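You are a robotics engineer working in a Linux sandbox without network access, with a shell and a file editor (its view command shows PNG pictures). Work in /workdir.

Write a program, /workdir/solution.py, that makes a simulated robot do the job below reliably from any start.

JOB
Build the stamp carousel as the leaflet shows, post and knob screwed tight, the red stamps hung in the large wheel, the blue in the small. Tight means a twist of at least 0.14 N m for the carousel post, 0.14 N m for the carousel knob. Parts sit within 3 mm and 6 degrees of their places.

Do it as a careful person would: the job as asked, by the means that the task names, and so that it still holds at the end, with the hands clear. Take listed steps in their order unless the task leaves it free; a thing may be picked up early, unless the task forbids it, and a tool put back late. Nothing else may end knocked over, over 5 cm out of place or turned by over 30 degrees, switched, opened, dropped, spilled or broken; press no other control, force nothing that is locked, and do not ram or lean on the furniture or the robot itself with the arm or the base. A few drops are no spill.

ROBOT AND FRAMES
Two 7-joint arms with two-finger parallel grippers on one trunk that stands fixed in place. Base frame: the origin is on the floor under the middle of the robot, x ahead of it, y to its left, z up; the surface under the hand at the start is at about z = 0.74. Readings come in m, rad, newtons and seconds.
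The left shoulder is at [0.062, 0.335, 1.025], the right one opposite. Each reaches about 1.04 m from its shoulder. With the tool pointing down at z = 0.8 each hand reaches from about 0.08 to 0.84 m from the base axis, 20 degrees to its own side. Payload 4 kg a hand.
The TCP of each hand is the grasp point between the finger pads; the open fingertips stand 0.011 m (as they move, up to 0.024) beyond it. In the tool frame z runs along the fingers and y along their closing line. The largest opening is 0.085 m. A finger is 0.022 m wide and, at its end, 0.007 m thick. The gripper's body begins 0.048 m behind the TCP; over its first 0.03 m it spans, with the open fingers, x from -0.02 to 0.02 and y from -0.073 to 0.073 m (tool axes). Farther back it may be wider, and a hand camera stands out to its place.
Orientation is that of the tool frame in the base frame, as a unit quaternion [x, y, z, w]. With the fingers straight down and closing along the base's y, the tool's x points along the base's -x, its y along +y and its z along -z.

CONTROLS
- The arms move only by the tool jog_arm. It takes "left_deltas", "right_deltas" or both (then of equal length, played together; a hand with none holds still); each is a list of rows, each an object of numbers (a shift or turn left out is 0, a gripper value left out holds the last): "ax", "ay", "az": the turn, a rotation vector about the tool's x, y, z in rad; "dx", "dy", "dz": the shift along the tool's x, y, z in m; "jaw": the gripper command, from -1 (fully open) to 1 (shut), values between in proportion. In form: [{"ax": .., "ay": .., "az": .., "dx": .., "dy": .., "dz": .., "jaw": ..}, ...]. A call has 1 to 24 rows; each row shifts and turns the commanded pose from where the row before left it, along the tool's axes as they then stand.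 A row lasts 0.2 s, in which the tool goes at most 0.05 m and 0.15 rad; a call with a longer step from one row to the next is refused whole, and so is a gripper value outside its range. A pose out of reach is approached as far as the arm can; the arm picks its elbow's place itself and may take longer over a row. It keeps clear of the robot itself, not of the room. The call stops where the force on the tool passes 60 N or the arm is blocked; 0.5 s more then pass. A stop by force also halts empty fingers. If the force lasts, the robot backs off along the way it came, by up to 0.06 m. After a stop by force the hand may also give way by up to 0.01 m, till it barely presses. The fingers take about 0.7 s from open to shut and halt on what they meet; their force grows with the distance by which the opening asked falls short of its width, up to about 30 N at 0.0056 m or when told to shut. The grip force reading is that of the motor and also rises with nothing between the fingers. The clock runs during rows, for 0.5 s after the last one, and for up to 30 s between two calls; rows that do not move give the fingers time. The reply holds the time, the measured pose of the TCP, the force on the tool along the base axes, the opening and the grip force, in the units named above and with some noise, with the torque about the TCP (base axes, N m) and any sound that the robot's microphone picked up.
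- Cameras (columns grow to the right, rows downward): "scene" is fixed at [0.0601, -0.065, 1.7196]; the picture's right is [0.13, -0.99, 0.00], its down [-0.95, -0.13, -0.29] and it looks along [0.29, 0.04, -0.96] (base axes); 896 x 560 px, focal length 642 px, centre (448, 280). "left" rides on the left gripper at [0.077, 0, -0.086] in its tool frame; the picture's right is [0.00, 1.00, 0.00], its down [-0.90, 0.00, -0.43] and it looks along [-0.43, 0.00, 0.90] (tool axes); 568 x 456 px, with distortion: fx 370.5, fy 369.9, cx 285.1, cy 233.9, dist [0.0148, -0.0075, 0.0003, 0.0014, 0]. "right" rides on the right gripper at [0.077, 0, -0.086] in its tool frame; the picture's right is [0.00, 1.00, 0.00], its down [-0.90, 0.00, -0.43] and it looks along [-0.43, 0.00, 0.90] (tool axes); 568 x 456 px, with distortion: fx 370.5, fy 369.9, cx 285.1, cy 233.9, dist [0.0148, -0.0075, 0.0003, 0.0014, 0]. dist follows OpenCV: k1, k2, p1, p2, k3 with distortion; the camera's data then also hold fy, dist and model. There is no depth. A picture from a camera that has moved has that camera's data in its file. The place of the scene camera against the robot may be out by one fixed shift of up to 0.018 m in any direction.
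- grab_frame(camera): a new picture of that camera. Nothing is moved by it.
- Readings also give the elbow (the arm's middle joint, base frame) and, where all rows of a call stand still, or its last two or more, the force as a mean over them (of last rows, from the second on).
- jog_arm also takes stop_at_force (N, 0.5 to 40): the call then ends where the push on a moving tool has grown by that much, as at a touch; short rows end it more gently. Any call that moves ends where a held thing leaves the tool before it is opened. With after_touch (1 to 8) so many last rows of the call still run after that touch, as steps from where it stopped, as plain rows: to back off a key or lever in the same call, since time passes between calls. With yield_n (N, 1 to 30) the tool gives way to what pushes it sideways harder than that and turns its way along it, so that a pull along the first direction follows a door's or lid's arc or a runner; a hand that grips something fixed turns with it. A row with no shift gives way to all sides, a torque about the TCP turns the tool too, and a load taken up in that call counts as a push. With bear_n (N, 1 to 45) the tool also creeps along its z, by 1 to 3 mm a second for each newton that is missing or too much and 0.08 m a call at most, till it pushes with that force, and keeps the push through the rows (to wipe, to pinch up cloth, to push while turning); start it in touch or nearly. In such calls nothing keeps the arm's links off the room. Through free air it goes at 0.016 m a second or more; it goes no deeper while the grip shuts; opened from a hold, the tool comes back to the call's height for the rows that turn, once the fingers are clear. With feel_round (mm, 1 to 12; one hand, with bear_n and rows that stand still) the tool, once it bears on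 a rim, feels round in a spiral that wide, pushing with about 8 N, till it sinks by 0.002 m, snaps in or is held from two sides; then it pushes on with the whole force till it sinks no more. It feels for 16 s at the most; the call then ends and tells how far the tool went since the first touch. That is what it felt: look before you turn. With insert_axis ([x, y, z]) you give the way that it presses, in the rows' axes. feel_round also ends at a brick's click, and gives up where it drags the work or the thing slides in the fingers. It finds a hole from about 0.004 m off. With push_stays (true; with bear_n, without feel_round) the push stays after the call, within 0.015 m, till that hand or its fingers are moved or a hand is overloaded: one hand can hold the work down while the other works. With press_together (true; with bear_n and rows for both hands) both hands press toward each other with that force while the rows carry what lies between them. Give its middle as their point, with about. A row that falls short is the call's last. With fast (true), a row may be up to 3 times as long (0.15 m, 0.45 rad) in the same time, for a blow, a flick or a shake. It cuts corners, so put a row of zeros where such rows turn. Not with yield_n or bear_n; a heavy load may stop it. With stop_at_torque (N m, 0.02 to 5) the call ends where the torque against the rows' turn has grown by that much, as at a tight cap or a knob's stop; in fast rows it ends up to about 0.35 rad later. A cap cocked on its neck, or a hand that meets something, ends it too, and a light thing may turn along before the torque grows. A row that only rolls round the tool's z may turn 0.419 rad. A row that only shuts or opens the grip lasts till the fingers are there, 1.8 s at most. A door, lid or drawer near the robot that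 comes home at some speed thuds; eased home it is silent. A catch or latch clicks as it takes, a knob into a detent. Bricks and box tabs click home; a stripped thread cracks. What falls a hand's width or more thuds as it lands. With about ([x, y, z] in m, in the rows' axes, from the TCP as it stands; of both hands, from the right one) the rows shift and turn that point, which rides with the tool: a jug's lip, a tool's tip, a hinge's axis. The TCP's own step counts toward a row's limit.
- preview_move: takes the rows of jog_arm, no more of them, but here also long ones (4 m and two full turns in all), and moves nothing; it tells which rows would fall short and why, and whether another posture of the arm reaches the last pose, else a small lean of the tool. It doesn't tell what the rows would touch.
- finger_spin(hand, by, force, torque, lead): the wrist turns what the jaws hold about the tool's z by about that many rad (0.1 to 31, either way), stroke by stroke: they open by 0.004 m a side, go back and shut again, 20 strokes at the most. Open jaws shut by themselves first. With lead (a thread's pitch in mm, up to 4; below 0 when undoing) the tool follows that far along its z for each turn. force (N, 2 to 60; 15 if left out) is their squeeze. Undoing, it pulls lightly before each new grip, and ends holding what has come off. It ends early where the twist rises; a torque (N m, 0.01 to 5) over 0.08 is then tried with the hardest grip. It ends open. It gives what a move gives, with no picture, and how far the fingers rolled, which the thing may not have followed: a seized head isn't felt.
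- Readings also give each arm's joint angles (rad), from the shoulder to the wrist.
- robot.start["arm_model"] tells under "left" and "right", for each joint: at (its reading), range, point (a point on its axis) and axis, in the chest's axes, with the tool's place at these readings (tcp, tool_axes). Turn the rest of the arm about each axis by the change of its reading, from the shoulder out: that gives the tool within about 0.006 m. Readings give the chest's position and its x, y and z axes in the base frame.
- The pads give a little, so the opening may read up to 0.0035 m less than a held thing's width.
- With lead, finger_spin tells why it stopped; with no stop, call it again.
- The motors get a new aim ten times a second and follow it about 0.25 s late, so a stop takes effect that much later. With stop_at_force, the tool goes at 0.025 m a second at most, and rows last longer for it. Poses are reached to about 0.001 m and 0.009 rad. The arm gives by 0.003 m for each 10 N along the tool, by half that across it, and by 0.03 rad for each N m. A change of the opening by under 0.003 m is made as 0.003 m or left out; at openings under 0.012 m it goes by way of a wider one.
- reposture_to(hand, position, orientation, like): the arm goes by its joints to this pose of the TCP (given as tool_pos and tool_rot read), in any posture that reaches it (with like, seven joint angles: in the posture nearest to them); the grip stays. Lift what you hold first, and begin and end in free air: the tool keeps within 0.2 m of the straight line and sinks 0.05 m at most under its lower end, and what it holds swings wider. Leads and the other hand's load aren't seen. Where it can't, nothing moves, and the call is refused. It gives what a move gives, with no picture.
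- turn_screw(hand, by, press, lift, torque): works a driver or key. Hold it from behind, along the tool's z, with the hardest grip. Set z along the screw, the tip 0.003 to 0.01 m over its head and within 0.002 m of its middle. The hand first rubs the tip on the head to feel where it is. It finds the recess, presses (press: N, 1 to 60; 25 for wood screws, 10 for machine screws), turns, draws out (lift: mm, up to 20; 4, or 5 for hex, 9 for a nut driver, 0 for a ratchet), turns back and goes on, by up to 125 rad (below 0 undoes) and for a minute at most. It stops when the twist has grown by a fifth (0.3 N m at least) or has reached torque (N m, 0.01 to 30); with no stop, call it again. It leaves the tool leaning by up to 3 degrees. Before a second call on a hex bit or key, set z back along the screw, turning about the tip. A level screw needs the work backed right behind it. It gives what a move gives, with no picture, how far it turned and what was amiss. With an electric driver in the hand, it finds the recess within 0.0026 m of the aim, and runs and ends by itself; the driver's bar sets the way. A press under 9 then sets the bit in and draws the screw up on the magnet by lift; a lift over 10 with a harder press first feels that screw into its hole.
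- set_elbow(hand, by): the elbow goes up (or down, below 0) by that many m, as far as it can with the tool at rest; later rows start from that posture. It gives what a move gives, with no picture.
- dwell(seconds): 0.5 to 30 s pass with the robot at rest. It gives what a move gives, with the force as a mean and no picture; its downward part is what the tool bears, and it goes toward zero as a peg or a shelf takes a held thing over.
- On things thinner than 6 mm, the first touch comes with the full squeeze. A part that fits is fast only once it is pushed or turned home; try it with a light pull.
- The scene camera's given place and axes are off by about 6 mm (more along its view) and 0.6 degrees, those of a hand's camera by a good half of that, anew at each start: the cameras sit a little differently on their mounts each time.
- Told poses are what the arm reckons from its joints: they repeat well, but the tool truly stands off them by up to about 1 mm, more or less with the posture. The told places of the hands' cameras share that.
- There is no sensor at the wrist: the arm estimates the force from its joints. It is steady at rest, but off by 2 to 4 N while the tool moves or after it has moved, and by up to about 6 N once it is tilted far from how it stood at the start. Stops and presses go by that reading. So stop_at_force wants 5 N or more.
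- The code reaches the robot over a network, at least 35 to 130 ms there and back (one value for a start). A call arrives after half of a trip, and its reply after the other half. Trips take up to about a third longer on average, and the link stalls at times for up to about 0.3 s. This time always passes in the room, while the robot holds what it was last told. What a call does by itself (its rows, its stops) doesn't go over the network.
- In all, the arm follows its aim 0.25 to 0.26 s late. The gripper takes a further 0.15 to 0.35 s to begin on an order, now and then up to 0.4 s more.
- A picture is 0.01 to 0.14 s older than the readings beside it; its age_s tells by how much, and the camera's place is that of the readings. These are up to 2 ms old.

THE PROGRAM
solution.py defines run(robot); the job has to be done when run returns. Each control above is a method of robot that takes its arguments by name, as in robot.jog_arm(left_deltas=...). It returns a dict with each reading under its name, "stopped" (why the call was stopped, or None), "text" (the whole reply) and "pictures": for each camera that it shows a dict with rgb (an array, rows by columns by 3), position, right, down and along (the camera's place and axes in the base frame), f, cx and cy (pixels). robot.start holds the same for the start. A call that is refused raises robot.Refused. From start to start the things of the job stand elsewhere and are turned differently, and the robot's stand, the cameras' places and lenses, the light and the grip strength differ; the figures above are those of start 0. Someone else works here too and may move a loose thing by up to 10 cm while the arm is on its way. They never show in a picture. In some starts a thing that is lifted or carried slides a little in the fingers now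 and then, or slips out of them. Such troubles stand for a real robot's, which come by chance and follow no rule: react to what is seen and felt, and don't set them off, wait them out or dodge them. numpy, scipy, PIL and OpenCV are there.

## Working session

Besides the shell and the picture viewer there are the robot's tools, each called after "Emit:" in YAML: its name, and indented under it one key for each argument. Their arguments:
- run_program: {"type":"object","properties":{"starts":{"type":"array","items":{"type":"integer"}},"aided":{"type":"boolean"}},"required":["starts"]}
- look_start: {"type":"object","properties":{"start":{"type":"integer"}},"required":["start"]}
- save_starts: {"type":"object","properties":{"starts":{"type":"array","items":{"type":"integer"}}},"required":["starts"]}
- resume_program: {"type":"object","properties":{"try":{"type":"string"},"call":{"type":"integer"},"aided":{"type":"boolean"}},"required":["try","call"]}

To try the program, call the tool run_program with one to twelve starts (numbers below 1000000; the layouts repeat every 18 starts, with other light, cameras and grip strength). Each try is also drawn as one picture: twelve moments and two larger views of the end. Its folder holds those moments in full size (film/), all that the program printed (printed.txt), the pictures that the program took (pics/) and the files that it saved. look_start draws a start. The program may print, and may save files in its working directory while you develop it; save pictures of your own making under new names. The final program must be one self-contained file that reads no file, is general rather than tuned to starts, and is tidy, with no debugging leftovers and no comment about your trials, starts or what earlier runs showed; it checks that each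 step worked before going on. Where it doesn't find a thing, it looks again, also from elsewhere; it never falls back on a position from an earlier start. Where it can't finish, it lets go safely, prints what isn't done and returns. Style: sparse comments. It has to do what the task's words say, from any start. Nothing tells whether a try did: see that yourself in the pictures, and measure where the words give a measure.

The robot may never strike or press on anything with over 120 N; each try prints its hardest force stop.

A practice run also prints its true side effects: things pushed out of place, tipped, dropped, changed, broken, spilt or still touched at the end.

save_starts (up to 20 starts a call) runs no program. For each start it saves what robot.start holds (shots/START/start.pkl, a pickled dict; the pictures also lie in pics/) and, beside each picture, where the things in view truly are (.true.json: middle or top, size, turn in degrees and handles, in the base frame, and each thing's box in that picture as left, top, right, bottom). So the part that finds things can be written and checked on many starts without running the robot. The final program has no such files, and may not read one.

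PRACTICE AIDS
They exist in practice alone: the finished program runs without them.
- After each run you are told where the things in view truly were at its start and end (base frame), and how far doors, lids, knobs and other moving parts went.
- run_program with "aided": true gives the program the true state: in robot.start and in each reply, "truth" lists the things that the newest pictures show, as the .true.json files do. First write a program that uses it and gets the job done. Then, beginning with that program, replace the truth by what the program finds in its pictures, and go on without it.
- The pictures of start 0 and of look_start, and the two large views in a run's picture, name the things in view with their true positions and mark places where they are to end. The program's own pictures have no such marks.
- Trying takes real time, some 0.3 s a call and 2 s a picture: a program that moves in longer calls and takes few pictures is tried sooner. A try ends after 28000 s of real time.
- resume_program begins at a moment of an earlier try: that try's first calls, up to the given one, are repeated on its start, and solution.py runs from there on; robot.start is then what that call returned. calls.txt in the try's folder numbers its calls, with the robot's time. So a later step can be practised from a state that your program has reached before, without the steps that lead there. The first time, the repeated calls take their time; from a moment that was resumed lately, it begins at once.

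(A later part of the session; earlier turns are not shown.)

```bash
        lead_in = abs(apart(start, centre) - ORBIT) + MM
        return [np.r_[(centre + ORBIT * heading(begin + share * sweep))[:2], 0,
                      start[3:] + (goal - start)[3:] * (lead_in + share * ORBIT * abs(sweep)) / (lead_in + ORBIT * abs(sweep))]
                for share in np.linspace(0, 1, int(abs(sweep) / 0.5) + 2)]

    def routes(self, arm, goal, opening=None):
        """Yields the lowest clear ways to the goal: up, across and down."""
        def gaps(poses):
            return self.scene.gaps(poses, opening or arm.opening, arm.held and arm.hold, [arm.held], height=0.01)

        def margin(pose):
            return min(0.012, *(0.7 * gap + 0.3 * apart(pose, end) + 0.03 * abs(pose - end)[3:].sum() for end, gap in ends))
        ends = list(zip((arm.pose, goal), gaps([arm.pose, goal])))
        inbound = arm.held and apart(goal, self.scene.base.o) < ORBIT and apart(arm.pose, self.scene.base.o) > KEEP_CLEAR
        for detour in [self.orbit(arm.pose, goal), []] if inbound else [[]]:
            low = [arm.pose] + detour
            for z in np.arange(arm.pose[2] if detour else max(arm.pose[2], goal[2]), 1.16, 0.015):
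                path = [arm.drawn_in(level(p, z)) for p in low] + [arm.drawn_in(level(p, max(z, goal[2]))) for p in (low[-1], goal)] + [goal]
                path = [b for a, b in zip([arm.pose] + path, path) if np.abs(a - b).max() > 1e-6] or [goal]
                poses = list(between(arm.pose, path, 0.01, 0.15))
                if ends[1][1] > MM and all(gap >= margin(pose) for pose, gap in zip(poses, gaps(poses))):
                    yield path
                    break

    def use(self, arm):
        """Gets the other hand out of the way."""
        self.arm = arm
        self.park(self.other(arm))

    def park(self, arm):
        if np.abs(arm.pose - arm.home).max() > 0.02:
            over = [arm.drawn_in(level(arm.pose, max(1.05, arm.pose[2]))), arm.home]
            arm.move(*(next(self.routes(arm, arm.home), over) if self.scene else over))

    def travel(self, arm, goal, then=(), opening=None):
        """Goes to the goal if it can go on from there as given; tells whether it went."""
        self.use(arm)
        for path in self.routes(arm, goal, opening):
            if arm.can(*path, *then):
                if not arm.move(*path, stride=0.03 if arm.held else 0.045, opening=opening):
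                    raise Mishap('the %s hand was stopped on its way' % arm.side)
                return True
            log('   cannot', arm.side, goal, len(path)) #DEV
        log('   no way', arm.side, goal) #DEV
        return False

    def views_from(self, arm, poses):
        views = []
        for pose in poses:
            while min(self.scene.gaps([arm.drawn_in(pose)], 0.085)) < 0.025 and pose[2] < 1.12:
                pose = raised(pose, 0.02)
            if self.travel(arm, arm.drawn_in(pose), opening=0.085):
                views.append(arm.look())
        return views

    def views_over(self, arm, poses):
        poses = np.r_[self.scene.base.o[:2], 0, 0, 0] + poses * [1, arm.sign, 1, arm.sign, 1]
        lowest = max(t.top for t in self.scene.things) + 0.05
        return self.views_from(arm, [level(pose, max(pose[2], lowest)) for pose in poses])

    def views_round(self, point, height, spread):
        """Pictures of a place from three sides."""
        arm = min(self.arms, key=lambda a: np.linalg.norm(point - a.shoulder) - 0.15 * (a is self.arm))
        yaw = bearing(point - arm.shoulder) + arm.sign * 1.0
        return self.views_from(arm, [np.r_[(point + spread * heading(yaw + a))[:2], height, yaw, 0] for a in (np.pi, 1.6, -1.6)])

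    def find_base(self):
        ground = TABLE + MAT_THICKNESS
        for (x, y), arm in itertools.product(((0.38, 0.05), (0.30, 0.25), (0.50, 0.20)), self.arms):
            self.use(arm)
            arm.move(np.array([x, y * arm.sign, 1.10, 0.3 * arm.sign, 0]))
            view = arm.look()
            spots = sorted(round_spots(view, 'base', ground), key=lambda s: -s[0])[:4]
            fits = [fit(Thing('base', np.r_[p[:2], ground]), [view], solids([]), standing('base'), (8, 4, 2)) for _, p in spots]
            best = max(fits, key=lambda t: t.support, default=None)
            log('base', [(t.o, round(float(t.support), 2)) for t in fits]) #DEV
            if best and best.support > 0.35:
                return best
        raise Unfinished('the carousel base was not found')

    def survey(self):
        scene = self.scene = Scene(self.find_base())
        views, places = {}, {}
        for arm in self.arms:
            views[arm] = self.views_over(arm, SURVEY)
            calibrate(arm, views[arm], [scene.base, scene.mat], (12, 8, 5, 3, 2))
            places[arm] = scene.base.o
        for arm in self.arms:
            arm.offset(scene.base.o - places[arm])
            for view in views[arm]:
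                view.update()
        every = [view for arm in self.arms for view in views[arm]]
        scene.find_leaflet(every)
        scene.detect(every)
        for arm in self.arms:
            calibrate(arm, views[arm], [scene.mat] + scene.things, (3, 2, 1.5))
            log('eye', arm.side, arm.eye * 1000, 'bias', arm.bias * 1000, 'base', scene.base.o) #DEV
        if not scene.complete:
            self.search()
        for thing in scene.loose('washer', 'post'):
            if thing.tilt < 0.1 and (thing.kind == 'post' or thing.o[2] > scene.floor(thing.o) + PEG_HEIGHT / 2):
                scene.things.append(Thing('cup' if thing.kind == 'post' else 'peg', np.r_[thing.o[:2], scene.floor(thing.o)]))
        for t in scene.loose(): log('  ', t.kind, t.o, round(np.degrees(t.tilt)), round(t.support, 2)) #DEV

    def examine(self, views, least):
        self.scene.refresh(views)
        self.scene.detect(views, least)

    def search(self):
        """Looks round the place where a part was lost, then farther and farther afield, till none is missing."""
        place, self.scene.lost_at, views = self.scene.lost_at, None, []
        rounds = [] if place is None else [functools.partial(self.views_round, place, 1.0, 0.07)]
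        rounds += [functools.partial(self.views_over, arm, poses) for poses in (SURVEY, OUTSKIRTS) for arm in (self.arm, self.other(self.arm))]
        for k, pictures in enumerate(rounds):
            log('search', k, [k for k in PARTS if self.scene.missing(k)], place) #DEV
            views += pictures()
            self.examine(views, 0.56 if k < 2 else 0.47)
            if self.scene.complete:
                break
        self.scene.lost_at = None

    def inspect(self, thing):
        """Measures a tipped part anew, close up."""
        views = self.views_round(thing.mark, 0.88, 0.05)
        self.scene.forget(thing)
        self.scene.detect(views)
        found = min(self.scene.loose(thing.kind), key=lambda t: apart(t.mark, thing.mark), default=None)
        if found is None or apart(found.mark, thing.mark) > 0.02:
            raise Mishap('the %s is not where it was' % NAMES[thing.kind])
        log('inspected', found.kind, found.o, found.axis, np.degrees(found.tilt), found.support) #DEV
        return found

    def grasps(self, arm, thing, tilts):
        """Yields the reachable ways to take the part: pose and width."""
        tips, width = MM * np.array(GRIPS[thing.kind])
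        if thing.tilt < 0.25:
            places, yaws = [(tips + TIP - PAD[2], width)], yaws_like(0, np.pi / 12)
        else:
            places, yaws = [(MARKS[thing.kind], width)], yaws_like(bearing(thing.axis), np.pi)
            places += [(0.008, 2 * thing.radius)] * (thing.kind in ('red', 'blue'))
        for (height, width), yaw, tilt in itertools.product(places, yaws, tilts):
            pose = self.scene.off_floor(pose_at(thing.at(height), PAD - [0.006 * np.sin(tilt), 0, 0], yaw, tilt))
            if arm.strain(pose) < 1:
                yield pose, width

    def room(self, pose, opening, hold=None, ignore=(), way=UP):
        """The clearance on the last stretch to the pose."""
        stretch = (pose + np.r_[back * way, 0, 0] for back in (0, 0.015, 0.03, 0.05, 0.07, 0.1))
        return min(self.scene.gaps(stretch, opening, hold, ignore))

    def pick(self, thing, options):
        """Grips the part by the first of the options (arm, pose, width) that has room; returns the arm or None."""
        options = [(self.room(pose, width + PLAY, ignore=[thing]), arm, pose, width) for arm, pose, width in options]
        options = sorted((o for o in options if o[0] > 0.002), key=lambda o: -min(o[0], 0.008) // 0.002)
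        for room, arm, pose, width in options[:12]:
            hover = level(pose, max(thing.top + 0.015, self.scene.mat.o[2] + 0.07) + TIP)
            if self.travel(arm, hover, then=[pose], opening=width + PLAY):
                log('pick', thing.kind, arm.side, pose, 'room', round(room, 4)) #DEV
                self.close_on(arm, thing, pose + self.sight(arm, thing, 0.007), width)
                return arm
        return None

    def sight(self, arm, thing, leeway):
        """Checks in a new picture that the part and its neighbours are still there; returns how far it has shifted."""
        before, views = thing.mark, [arm.look()]
        seen = refit(thing, views, self.scene.without(thing), AROUND)
        log('   sight', (seen.mark - before) * 1000, round(seen.support, 2), round(seen.shown, 2)) #DEV
        if seen.support < 0.38:
            self.scene.forget(thing)
            raise Mishap('the %s is not where it was' % NAMES[thing.kind])
        thing.o, thing.R = seen.o, seen.R
        if not self.scene.refresh(views) or apart(seen.mark, before) > leeway:
            raise Mishap('things have moved')
        return np.r_[seen.mark - before, 0, 0]

    def close_on(self, arm, thing, pose, width):
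        if not arm.creep(level(pose, arm.pose[2]), pose):
            self.scene.forget(thing)
            raise Mishap('the fingers met something on the way down')
        self.sight(arm, thing, 0.004)
        arm.grip(0)
        if abs(arm.opening - width) > 0.004:
            log('   grip', arm.opening) #DEV
            arm.grip(width + PLAY)
            self.scene.forget(thing)
            raise Mishap('the %s was not gripped' % NAMES[thing.kind])
        # The pads centre the part and square its axis.
        hold = thing.seen_from(arm.p, arm.R)
        hold.shift(np.r_[0, -hold.mark[1], 0, np.cross(hold.axis, unit(hold.axis * [1, 0, 1]))], hold.mark)
        arm.take(thing, hold)
        seen = fit(thing, [arm.look()], self.scene.without(thing), slack(xy=0.001), (3, 2, 1))
        log('   grip', arm.opening, hold.o * 1000, (seen.o - thing.o) @ arm.R * 1000, round(seen.support, 2)) #DEV
        if seen.support > 0.4:
            arm.take(thing, seen.seen_from(arm.p, arm.R))

    def lift(self, arm):
        if not arm.move(raised(arm.pose, 0.03), stride=0.01):
            raise Mishap('the %s could not be lifted' % NAMES[arm.held.kind])

    def check_hold(self, arm, view):
        """Measures how the part sits in the fingers now: as before, slid down, or else turned."""
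        thing, others, (x, y, _), still = arm.held, self.scene.without(arm.held), arm.R.T, np.zeros(3)
        fits = []
        for doubt, slid, along, across, tilt in ((0, 0, 0, 0.3, 0), (0.07, 0, 3, 0.2, 0), (0.07, 5, 3, 0.2, 0), (0.07, 10, 3, 0.2, 0),
                                                 (0.07, 16, 3, 0.2, 0), (0.14, 0, 3, 1, 0.06), (0.14, 5, 3, 1, 0.06)):
            freedom = np.array([np.r_[across * MM * x, still], np.r_[0.4 * MM * y, still], np.r_[along * MM * UP, still],
                                np.r_[still, tilt * y], np.r_[still, 0.03 * thing.axis * (thing.kind in WHEELS)]]).T
            seen = fit(Thing(thing.kind, thing.o - slid * MM * UP, thing.R), [view], others, freedom, (4, 2, 1), arm.p + arm.R @ PAD)
            fits.append((seen.support - doubt, seen))
        seen = max(fits, key=lambda f: f[0])[1]
        hold = seen.seen_from(arm.p, arm.R)
        log('   hold', (hold.o - arm.hold.o) * 1000, round(lean(hold) - lean(arm.hold), 3), np.array([f[1].support for f in fits]).round(2), round(seen.shown, 2)) #DEV
        if seen.support > 0.35:
            arm.take(thing, hold)
        else:
            arm.jog([arm.pose] * 3)  # notices if it is gone

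    def release(self, arm):
        """Opens the fingers and lifts them clear of the part."""
        thing, arm.held = arm.held, None
        arm.grip(arm.opening + PLAY - 0.002)
        arm.move(level(arm.pose, max(arm.pose[2] + 0.04, thing.top + 0.02 + TIP)), stride=0.015)

    def landings(self, arm, hold, tilt, taker):
        """Yields poses with room that put the part down on the mat at that tool tilt, the handiest first."""
        scene, options, axes = self.scene, [], frame([0, 0, 0, 0, tilt])
        model = Thing(hold.kind, axes @ hold.o, axes @ hold.R)
        middle = (model.points.min(0) + model.points.max(0)) / 2
        size, height = np.hypot(*(model.points - middle)[:, :2].T).max(), middle[2] - model.bottom
        cylinders = scene.without(arm.held)
        for cell in itertools.product(np.arange(-0.12, 0.13, 0.02), np.arange(-0.26, 0.27, 0.02), [0]):
            spot = scene.mat.place(np.array(cell))
            if scene.inset(spot) < size + 0.012 or apart(spot, scene.base.o) < KEEP_CLEAR + size + 0.02:
                continue
            free = scene.gap(spot + arc(size / MM + 10, 10, circle(24))[:, :3], cylinders)
            awkward = taker.stretch(np.r_[spot + 0.08 * UP, 0, 0])
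            if free < 0.01 or awkward > 0.9 or scene.gap(spot[None] + 0.005 * UP, cylinders) < 0.01:
                continue
            cost = 2 * apart(spot, arm.pose) + awkward ** 2 - 30 * free + 8 * max(0.0, -cell[0] - 0.03)  # away from the table's edge
            for yaw in yaws_like(0, np.pi / 6):
                pose = scene.off_floor(pose_at(spot + height * UP, middle @ axes, yaw, tilt))
                if arm.strain(pose) < 0.9:
                    options.append((cost + 0.15 * abs(yaw - arm.pose[3]) + arm.strain(pose) ** 2, pose))
        for _, pose in sorted(options, key=lambda o: o[0])[:600]:
            again = scene.off_floor(pose_at(pose[:3] + frame(pose) @ hold.mark, PAD, pose[3], 0.8 * np.sign(model.axis[0])))
            if (self.room(pose, 0.04, hold, [arm.held]) > 0.01
                    and (model.tilt < 0.25 or (arm.strain(again) < 0.9 and self.room(again, 0.04, ignore=[arm.held]) > 0.01))):
                yield pose

    def tilts_to_rest(self, hold):
        """The tool tilts that stand the held part up, or else lay it on its side."""
        sides = [lean(hold) + k * np.radians(LYING[hold.kind][0]) for k in (-1, 1) if hold.kind in LYING]
        return [tilt for tilt in [lean(hold)] + sorted(wrap(np.array(sides)), key=abs) if abs(tilt) < 1.0]

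    def set_down(self, arm, taker=None):
        """Puts the held part on a free spot that the taker reaches, upright if it can be."""
        thing, scene = arm.held, self.scene
        for tilt in self.tilts_to_rest(arm.hold):
            for pose in itertools.islice(self.landings(arm, arm.hold, tilt, taker or arm), 15):
                if self.travel(arm, raised(pose, 0.03), then=[pose]):
                    spot, upright = thing.o, thing.tilt < 0.25
                    self.check_hold(arm, arm.look())
                    if upright and thing.tilt > 0.02:
                        arm.move(pose_at(spot, arm.hold.o, pose[3], np.clip(lean(arm.hold), tilt - 0.25, tilt + 0.25)))
                    rest = scene.off_floor(raised(arm.pose, scene.floor(thing.o) - thing.bottom))
                    if arm.creep(raised(rest, 0.004)):
                        arm.creep(rest, stride=0.0015)
                    log('set down', thing.kind, arm.side, arm.pose, thing.o, np.degrees(thing.tilt)) #DEV
                    self.release(arm)
                    thing.R = spin(thing.yaw) if upright else thing.R
                    thing.o = thing.o + (scene.floor(thing.o) - thing.bottom) * UP
                    self.sight(arm, thing, 0.015)
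                    return
        raise Mishap('there is no free spot for the %s' % NAMES[thing.kind])

    def lies_free(self, thing):
        """Whether nothing of the carousel is above the part."""
        roofs = solids([t for t in self.scene.things if not t.loose and t.bottom > thing.bottom + 0.02])
        return all(self.scene.gap(thing.points + up * UP, roofs) > MM for up in np.arange(0.01, 0.1, 0.006) if thing.top + up > 0.78)

    def drag(self, thing):
        """Pinches a part from the side and draws it away from the carousel; tells whether a hand got at it."""
        scene, options = self.scene, []
        outward, middle = bearing(thing.mark - scene.base.o), thing.points.mean(0)
        for arm, swing, tilt, point in itertools.product(self.arms, np.arange(-4, 5) * 0.3, (0.5, 0.75, 1.0, 1.2), (thing.mark, middle)):
            for yaw in yaws_like(outward + swing, 2 * np.pi):
                pose = scene.off_floor(pose_at(point, PAD, yaw, tilt))
                x, y, z = thing.seen_from(pose[:3], frame(pose)).points.T
                y = y[(abs(x) < 0.013) & (z < TIP + 0.002)]
                if len(y) > 5 and 0.015 < np.ptp(y) < 0.085 - PLAY and arm.strain(pose) < 1:
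                    pose[:3] += frame(pose)[:, 1] * (y.min() + y.max()) / 2
                    room = self.room(pose, np.ptp(y) + PLAY, ignore=[thing], way=-frame(pose)[:, 2])
                    options.append((tilt + abs(swing) + arm.strain(pose) - 200 * min(room, 0.008), room, arm, pose, np.ptp(y) + PLAY))
        for _, room, arm, pose, opening in sorted((o for o in options if o[1] > 0.002), key=lambda o: o[0])[:20]:
            away = pose + np.r_[0.06 * heading(pose[3]) + 0.003 * UP, 0, 0]
            if self.travel(arm, pose - np.r_[0.07 * frame(pose)[:, 2], 0, 0], then=[pose, away], opening=opening):
                log('drag', thing.kind, arm.side, pose, opening, room) #DEV
                start = arm.pose
                if arm.creep(pose):
                    arm.grip(0)
                    arm.creep(raised(pose, 0.003), away)
                    arm.creep(raised(arm.pose, -0.003))
                    arm.grip(opening)
                thing.o = thing.o + (arm.pose - pose)[:3] * [1, 1, 0]
                arm.creep(arm.pose + start - pose)
                scene.forget(thing)
                self.search()
                return True
        return False

    def shift(self, thing, taker=None):
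        """Moves a part to a free spot, turning it upright or at least so that it can be next time."""
        thing = self.inspect(thing) if thing.tilt > 0.25 else thing
        options = []
        for arm in self.arms if self.lies_free(thing) else []:
            for pose, width in self.grasps(arm, thing, np.arange(-5, 6) * 0.2 if thing.tilt > 0.25 else (0, 0.3, -0.3, 0.6, -0.6)):
                hold = thing.seen_from(pose[:3], frame(pose))
                rests = self.tilts_to_rest(hold)
                by_mark = np.linalg.norm(hold.mark - PAD) < 0.02 or thing.tilt < 0.25
                if rests and (by_mark or rests[0] != lean(hold)):
                    cost = 2 * max(abs(pose[4]), abs(rests[0])) + 3 * (rests[0] != lean(hold)) + arm.strain(pose) ** 2
                    options.append((cost + 0.1 * abs(pose[3] - arm.pose[3]) + 0.3 * (arm is not self.arm), arm, pose, width))
        options = [o[1:] for o in sorted(options, key=lambda o: o[0])]
        for first in range(0, len(options), 12):
            arm = self.pick(thing, options[first:first + 12])
            if arm:
                self.lift(arm)
                return self.set_down(arm, taker)
        if not (apart(thing.mark, self.scene.base.o) < ORBIT and self.drag(thing)):
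            raise Mishap('no hand can get at the %s' % NAMES[thing.kind])

    def fetch(self, arm, thing, yaw):
        """Grips an upright part from straight above, or else makes that possible; tells whether it is held."""
        if thing.tilt < 0.25:
            options = sorted(self.grasps(arm, thing, [0]),
                             key=lambda o: abs(o[0][3] - yaw) + abs(o[0][3] - arm.pose[3]) + 3 * arm.strain(o[0]) ** 2)
            if self.pick(thing, [(arm, *option) for option in options]):
                return True
        self.shift(thing, arm)
        return False

    def recover(self):
        """Brings the working hand back to a safe, empty state."""
        arm = self.arm
        if arm.dropped:
            self.scene.forget(arm.held)
            arm.held = None
        elif arm.pose[2] < 1.08:
            arm.creep(arm.drawn_in(raised(arm.pose, 0.06)))
        if arm.held:
            self.set_down(arm)

    def leave(self):
        for _ in range(3):
            with contextlib.suppress(Mishap, self.robot.Refused):
                if self.arm.held:
                    self.recover()
                self.park(self.arm)
                self.park(self.other(self.arm))
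                return
E
cat > src/6_build.py <<'E'


# ---------------------------------------------------------------- the carousel

# The leaflet's steps: a part with the heights over the mat (mm) of its seat and of the spindle's tip, or stamps with their wheel.
STEPS = [('washer', 80, 120), ('large', 85, 120), ('red', 'large'), ('post', 108, 120),
         ('washer', 184, 222), ('small', 189, 222), ('blue', 'small'), ('knob', 211, 222)]
STAMPS = {'large': 'red', 'small': 'blue'}
HANG = 0.039  # of a stamp's underside below its wheel's
TURNS = {'post': 4, 'knob': 6}  # from the first touch of the threads to the seat
SNUG, TIGHT = 0.2, 0.3  # N m, with room for the error of the arm's estimate


class Builder(Hands):
    def __init__(self, robot):
        super().__init__(robot)
        self.stack, self.hung, self.step = [], {}, STEPS[0]

    def slot(self, wheel, k):
        """Its direction, and the place of the stamp that hangs in it."""
        _, pitch, slots = WHEELS[wheel.kind]
        angle = wheel.yaw + 2 * np.pi * k / slots
        return angle, wheel.o + pitch * MM * heading(angle) - HANG * UP

    def track(self, thing, views, shifts=(np.zeros(2),), least=0.4):
        """Measures the carousel by one of its parts; tells whether that part was seen."""
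        seen = refit(thing, views, self.scene.without(thing), shifts)
        log('   track', thing.kind, (seen.o - thing.o)[:2] * 1000, round(np.degrees(seen.yaw), 1), round(seen.support, 2), round(seen.shown, 2)) #DEV
        if seen.support < least or seen.shown < (0.12 if thing.kind in WHEELS else 0.3):
            return False
        thing.R = seen.R
        for part in [self.scene.base] + self.stack:
            part.o = np.r_[seen.o[:2], part.o[2]]
        for (wheel, k), stamp in self.hung.items():
            stamp.o = self.slot(wheel, k)[1]
        return True

    def find_spindle(self, views):
        return any(self.track(t, views) for t in self.stack[::-1] + [self.scene.base] if t.kind != 'washer')

    def examine(self, views, least):
        """Also follows the carousel, checks its slots, and finds a part that was left on the spindle."""
        scene, wheels = self.scene, [t for t in self.stack if t.kind in WHEELS]
        for thing in wheels or [scene.base]:
            near = nearest_views(views, thing.mark, 4)
            if not self.track(thing, near):
                spots = sorted((s for view in near for s in round_spots(view, thing.kind, thing.o[2])), key=lambda s: -s[0])
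                self.track(thing, near, [p - thing.o for _, p in spots[:3]], 0.55)
        for wheel, k in ((wheel, k) for wheel in wheels for k in range(WHEELS[wheel.kind][2])):
            stamp = self.hung.get((wheel, k)) or Thing(STAMPS[wheel.kind], self.slot(wheel, k)[1])
            seen = refit(stamp, nearest_views(views, stamp.mark, 4), scene.without(stamp))
            log('   slot', wheel.kind, k, (wheel, k) in self.hung, (seen.o - stamp.o)[:2] * 1000, round(seen.support, 2), round(seen.shown, 2)) #DEV
            if stamp in scene.things and seen.shown > 0.5 and seen.support < 0.25:
                scene.forget(self.hung.pop((wheel, k)))
            elif stamp not in scene.things and seen.support > least and scene.missing(stamp.kind):
                stamp.loose, self.hung[wheel, k] = False, stamp
                scene.things.append(stamp)
        super().examine(views, least)
        kind, *heights = self.step
        if len(heights) == 2 and scene.missing(kind):
            fits = [fit(Thing(kind, scene.base.at(z * MM)), nearest_views(views, scene.base.at(z * MM), 4), scene.without(),
                        slack(xy=0.001, z=0.002), (3, 1.5)) for z in range(heights[0], heights[1] + 2, 4)]
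            if kind in WHEELS:
                fits = [refit(t, nearest_views(views, t.o, 4), scene.without(), [np.zeros(2)]) for t in fits]
            best = max(fits, key=lambda t: t.support)
            log('   on the spindle?', kind, best.o, best.support) #DEV
            scene.things += [best] * bool(best.support > least)

    def on_spindle(self, thing):
        return apart(thing.o, self.scene.base.o) < 0.005 and thing.tilt < 0.25

    def clear_ground(self):
        """Moves one part that stands too near the spindle; tells whether there was one."""
        near = [t for t in self.scene.loose() if t.kind != 'large' and not self.on_spindle(t)
                and np.hypot(*(t.points - self.scene.base.o)[:, :2].T).min() < KEEP_CLEAR]
        if near:
            self.shift(near[0])
        return bool(near)

    def available(self, kind):
        if not self.scene.loose(kind):
            self.search()
        if not self.scene.loose(kind):
            raise Unfinished('a %s cannot be found' % NAMES[kind])
        return self.scene.loose(kind)

    def handiness(self, arm, thing):
        """Lower is better; over 1 the arm cannot take the part where it is."""
        stretch = arm.stretch(np.r_[thing.mark + 0.02 * UP, 0, 0])
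        return 2.0 if stretch > 0.98 else 0.6 * stretch + 0.3 * (arm is not self.arm)

    def mount(self, kind, seat, tip):
        """Makes one attempt to put a part on the spindle; tells whether it is on."""
        scene = self.scene
        seat, tip = scene.base.o[2] + seat * MM, scene.base.o[2] + tip * MM
        above = np.r_[scene.base.o[:2], tip + 0.06, 0, 0]
        arm, thing = min(itertools.product(self.arms, self.available(kind)), key=lambda o: self.handiness(*o)
                         + 3 * (o[0].stretch(above) > 0.98) + (o[1].tilt > 0.25) - 2 * self.on_spindle(o[1]))
        yaw = bearing(scene.base.o - arm.shoulder) + arm.sign * (2.6 if kind in TURNS else 1.6)
        if kind in WHEELS and not self.on_spindle(thing) and self.travel(arm, above + [0, 0, 0, yaw, 0]):
            if not self.find_spindle([arm.look()]):  # now, as the wheel will hide it
                raise Mishap('the carousel is not where it was')
        if not self.fetch(arm, thing, yaw):
            return False
        if not self.on_spindle(thing):
            self.lift(arm)
            self.line_up(arm, seat, tip, yaw)
        self.thread(arm, seat + TURNS.get(kind, 0) * PITCH * MM, tip)
        if kind in TURNS:
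            self.screw(arm, seat)
        thing.o, thing.R = np.r_[scene.base.o[:2], seat], spin(thing.yaw)
        self.release(arm)
        seen = refit(thing, [arm.look()], scene.without(thing), [np.zeros(2)])
        log('   mounted', (seen.o - thing.o) * 1000, round(seen.support, 2), round(seen.shown, 2)) #DEV
        if seen.support < 0.3:
            scene.forget(thing)
            raise Mishap('the %s is not on its seat' % NAMES[kind])
        thing.R, thing.loose = seen.R, False
        self.stack.append(thing)
        return True

    def line_up(self, arm, seat, tip, easy):
        """Brings the held part just over the spindle's tip, at about the easy yaw."""
        thing, base = arm.held, self.scene.base

        def over(z, yaw):
            return pose_at(np.r_[base.o[:2], z], arm.hold.o, yaw, lean(arm.hold))
        yaws = yaws_like(easy, 0.5)
        if thing.kind in WHEELS:  # two slots lie along the mat, as the leaflet shows them
            yaws = yaws_like(arm.pose[3] + self.scene.mat.yaw + np.pi / 2 - thing.yaw, 2 * np.pi / WHEELS[thing.kind][2])
        for yaw in sorted(yaws, key=lambda a: abs(a - easy))[:5]:
            if self.travel(arm, over(tip + 0.02, yaw), then=[over(seat, yaw)]):
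                break
        else:
            raise Mishap('the %s hand does not reach the spindle' % arm.side)
        view = arm.look()
        self.check_hold(arm, view)
        if abs(lean(arm.hold)) > (0.05 if thing.kind in TURNS else 0.15):
            raise Mishap('the %s sits askew in the fingers' % NAMES[thing.kind])
        if thing.kind not in WHEELS and not self.find_spindle([view]):
            raise Mishap('the carousel is not where it was')
        arm.settle(over(tip + 0.004, yaw))
        log('mount', thing.kind, arm.side, arm.pose, 'off', (thing.o - base.o)[:2] * 1000) #DEV

    def thread(self, arm, rest, tip):
        """Lowers the held part over the spindle till it rests at that height, feeling round where it catches."""
        thing = arm.held

        def lower(z, stride):
            return thing.o[2] < z or arm.creep(raised(arm.pose, z - thing.o[2]), stride=stride)
        for _ in range(1 if thing.kind in TURNS else 3):
            lower(max(rest, tip - 0.016), 0.001) and lower(rest + 0.003, 0.003) and lower(rest - 0.0015, 0.001)
            log('   lowered', (thing.o[2] - rest) * 1000, arm.reply[arm.side + '_force']) #DEV
            if thing.o[2] < rest + 0.0028:
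                return
            arm.feel(3 if thing.o[2] > tip - 0.004 else 2)
        if thing.o[2] > rest + 0.004:
            raise Mishap('the %s does not go down the spindle' % NAMES[thing.kind])

    def screw(self, arm, seat):
        """Screws the part down, and checks by the turns it took that the twist comes from its seat."""
        thing, turns, snug = arm.held, 0.0, False
        while not snug and turns < TURNS[thing.kind] + 4:
            rolled, snug = arm.twist(4 * np.pi, SNUG)
            turns += max(rolled / (2 * np.pi), 0.5 * (not snug))
        if snug and turns > TURNS[thing.kind] / 2:
            for _ in range(2):
                arm.twist(0.5, TIGHT)
            return
        if snug:
            arm.twist(-2 * np.pi * (turns + 2), 1.0)
        if arm.opening > (GRIPS[thing.kind][1] + 3) * MM:
            self.release(arm)
            self.scene.forget(thing)
        raise Mishap('the thread of the %s did not take' % NAMES[thing.kind])

    def hanging_poses(self, arm, wheel, k, hold):
        """The ways into a slot, best first: the poses beside the rim, in the slot and at rest."""
        angle, place = self.slot(wheel, k)
        beside = place + (wheel.radius + hold.radius + 0.012 - apart(place, wheel.o)) * heading(angle)
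        ways = []
        for swing, cost in ((0, 0), (0.45, 0.5), (-0.45, 0.5), (np.pi, 1.5), (np.pi - 0.45, 2), (np.pi + 0.45, 2)):
            for yaw in yaws_like(angle + swing, 2 * np.pi):
                way = [pose_at(point + up * UP, hold.o, yaw, lean(hold)) for point, up in ((beside, 0.013), (place, 0.013), (place, 0.0005))]
                strain = max(map(arm.strain, way))
                if strain < 1:
                    ways.append((cost + 2 * strain ** 4, way))
        return [way for _, way in sorted(ways, key=lambda w: w[0])]

    def hang(self, kind, wheel):
        """Makes one attempt to hang a stamp; tells whether the wheel was full."""
        scene, wheel = self.scene, next(t for t in self.stack if t.kind == wheel)
        empty = [k for k in range(WHEELS[wheel.kind][2]) if (wheel, k) not in self.hung]
        if not empty:
            return True
        usual = Thing(kind, [0, 0, TIP + GRIPS[kind][0] * MM], frame(np.zeros(5)))

        def far(arm, point):
            return np.linalg.norm(point - self.other(arm).shoulder) - np.linalg.norm(point - arm.shoulder)
        # Each hand begins with the stamps and slots that the other one reaches worst.
        ways = {(arm, k): self.hanging_poses(arm, wheel, k, usual) for arm in self.arms for k in empty}
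        choices = [(3 * (self.handiness(arm, t) > 1) + (t.tilt > 0.25) + 0.3 * (arm is not self.arm)
                    - far(arm, t.o) - far(arm, self.slot(wheel, k)[1]), arm, k, t)
                   for (arm, k), found in ways.items() if found for t in self.available(kind)]
        if not choices:
            raise Unfinished('a slot of the %s is out of reach' % NAMES[wheel.kind])
        _, arm, k, stamp = min(choices, key=lambda c: c[0])
        if not self.fetch(arm, stamp, ways[arm, k][0][0][3]):
            return False
        self.lift(arm)
        for k, way in ((j, way) for j in sorted(empty, key=lambda j: j != k) for way in self.hanging_poses(arm, wheel, j, arm.hold)):
            if min(scene.gaps(way, 0.032, arm.hold, [stamp, wheel])) > 0.002 and self.travel(arm, way[0], then=way[1:]):
                self.insert(arm, wheel, k)
                return False
        raise Mishap('no free slot can be reached')

    def insert(self, arm, wheel, k):
        """Slides the held stamp into the slot beside it and lets it down."""
        stamp, view = arm.held, arm.look()
        self.check_hold(arm, view)
        if abs(lean(arm.hold)) > 0.12:
            raise Mishap('the stamp sits askew in the fingers')
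        if not self.track(wheel, [view]):
            raise Mishap('the carousel is not where it was')
        yaw = arm.pose[3]
        beside, inside, _ = min(self.hanging_poses(arm, wheel, k, arm.hold) or [[arm.pose] * 3], key=lambda w: abs(w[0][3] - yaw))
        if not arm.creep(beside, inside) or apart(stamp.o, self.slot(wheel, k)[1]) > 0.005:
            arm.move(beside, stride=0.01)
            raise Mishap('the stamp did not go into the slot')
        for attempt in range(3):
            arm.creep(pose_at(self.slot(wheel, k)[1], arm.hold.o, inside[3], lean(arm.hold)), stride=0.003)
            log('hang', stamp.kind, k, arm.side, arm.pose, 'off', (stamp.o - self.slot(wheel, k)[1]) * 1000, arm.reply[arm.side + '_force']) #DEV
            self.release(arm)
            stamp.o, stamp.R, stamp.loose, self.hung[wheel, k] = self.slot(wheel, k)[1], np.eye(3), False, stamp
            views = [arm.look()]
            self.track(wheel, views)
            seen = refit(stamp, views, self.scene.without(stamp), AROUND)
            log('   hung', (seen.o - stamp.o) * 1000, round(seen.support, 2), round(seen.shown, 2)) #DEV
            if seen.support < 0.35:
                self.scene.forget(self.hung.pop((wheel, k)))
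                raise Mishap('the stamp did not stay in its slot')
            if apart(seen.o, stamp.o) < 0.0025 or attempt == 2:
                return
            stamp.o = seen.o
            del self.hung[wheel, k]
            tips, width = MM * np.array(GRIPS[stamp.kind])
            self.close_on(arm, stamp, pose_at(stamp.at(tips + 0.002), [0, 0, TIP], inside[3], 0), width)

    def do(self, step):
        self.step, trouble, mishaps = step, False, 0
        for _ in range(60):
            try:
                if trouble:
                    self.recover()
                    trouble = False
                    self.search()
                if not self.clear_ground() and (self.hang if len(step) == 2 else self.mount)(*step):
                    return
            except Mishap as mishap:
                print('Trying again: %s.' % mishap)
                trouble, mishaps = True, mishaps + 1
                if mishaps > 12:
                    break
        raise Unfinished('the %s could not be put in place' % NAMES[step[0]])

    def review(self):
        """Looks the carousel over and hangs again any stamp that has come out."""
        self.examine(self.views_over(self.arm, SURVEY[3:]), 0.56)
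        for step in STEPS:
            if len(step) == 2:
                self.do(step)


def run(robot):
    builder = Builder(robot)
    to_do = [(NAMES[step[0]] + 's' * (len(step) == 2), functools.partial(builder.do, step)) for step in STEPS]
    to_do = [('finding the parts', builder.survey)] + to_do + [('the last check', builder.review)]
    try:
        while to_do:
            to_do[0][1]()
            del to_do[0]
        print('The carousel is built.')
    except (Unfinished, Mishap, robot.Refused) as reason:
        print('Stopped: %s. Not done: %s.' % (reason, ', '.join(name for name, _ in to_do)))
    builder.leave()
E
python - <<'E'
f='/workdir/src/4_scene.py'; s=open(f).read()
s=s.replace("    def forget(self", "    @property\n    def complete(self):\n        return not any(map(self.missing, PARTS))\n\n    def forget(self")
open(f,'w').write(s)
E
sed -i "s/ | sed 's\/dict(reply, stopped=None)\/reply\/'//" build.sh; cat build.sh; ./build.sh && timeout 500 python dev/fake.py runs/009_start9 2>&1 | tail -22
```

```text
#!/bin/bash
cd /workdir
if [ "$1" = final ]; then cat src/*.py | grep -v '#DEV' > solution.py; else cat src/*.py "$@" dev/rec.py > solution.py; fi
python -m py_compile solution.py && wc -l solution.py
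1486 solution.py
   try washer 0.97 [ 0.491 -0.137  0.751] (array([ 0.489, -0.133,  0.757]), 0, 0.84, 4.7)
   try post 0.7 [ 0.56  -0.126  0.806] (array([ 0.565, -0.129,  0.749]), 0, 0.7, 3.9)
   try knob 0.84 [0.356 0.13  0.773] (array([0.356, 0.13 , 0.749]), 0, 0.87, 5.0)
eye left [-3.924 -0.448 -2.4    5.428 -2.458  3.601] bias [-0.627  1.564  0.   ] base [0.474 0.012 0.749]
eye right [ 0.221 -2.874  1.693 -4.436  1.025 -4.345] bias [0. 0. 0.] base [0.474 0.013 0.749]
   large [0.523 0.224 0.749] 0 0.89
   small [ 0.545 -0.213  0.749] 0 0.92
   red [ 0.616 -0.024  0.752] 63 0.87
   red [0.339 0.219 0.749] 0 0.86
   red [0.58  0.11  0.749] 0 0.85
   red [0.313 0.077 0.749] 0 0.84
   red [0.406 0.34  0.755] 94 0.74
   red [0.316 0.355 0.74 ] 0 0.72
   blue [ 0.351 -0.03   0.749] 0 0.9
   blue [ 0.443 -0.174  0.749] 0 0.88
   blue [ 0.461 -0.087  0.749] 0 0.88
   blue [ 0.311 -0.071  0.749] 0 0.79
   washer [ 0.429 -0.133  0.757] 0 0.85
   washer [ 0.489 -0.133  0.757] 0 0.84
   post [ 0.564 -0.129  0.749] 0 0.7
   knob [0.356 0.13  0.749] 0 0.87
7.041899919509888
```

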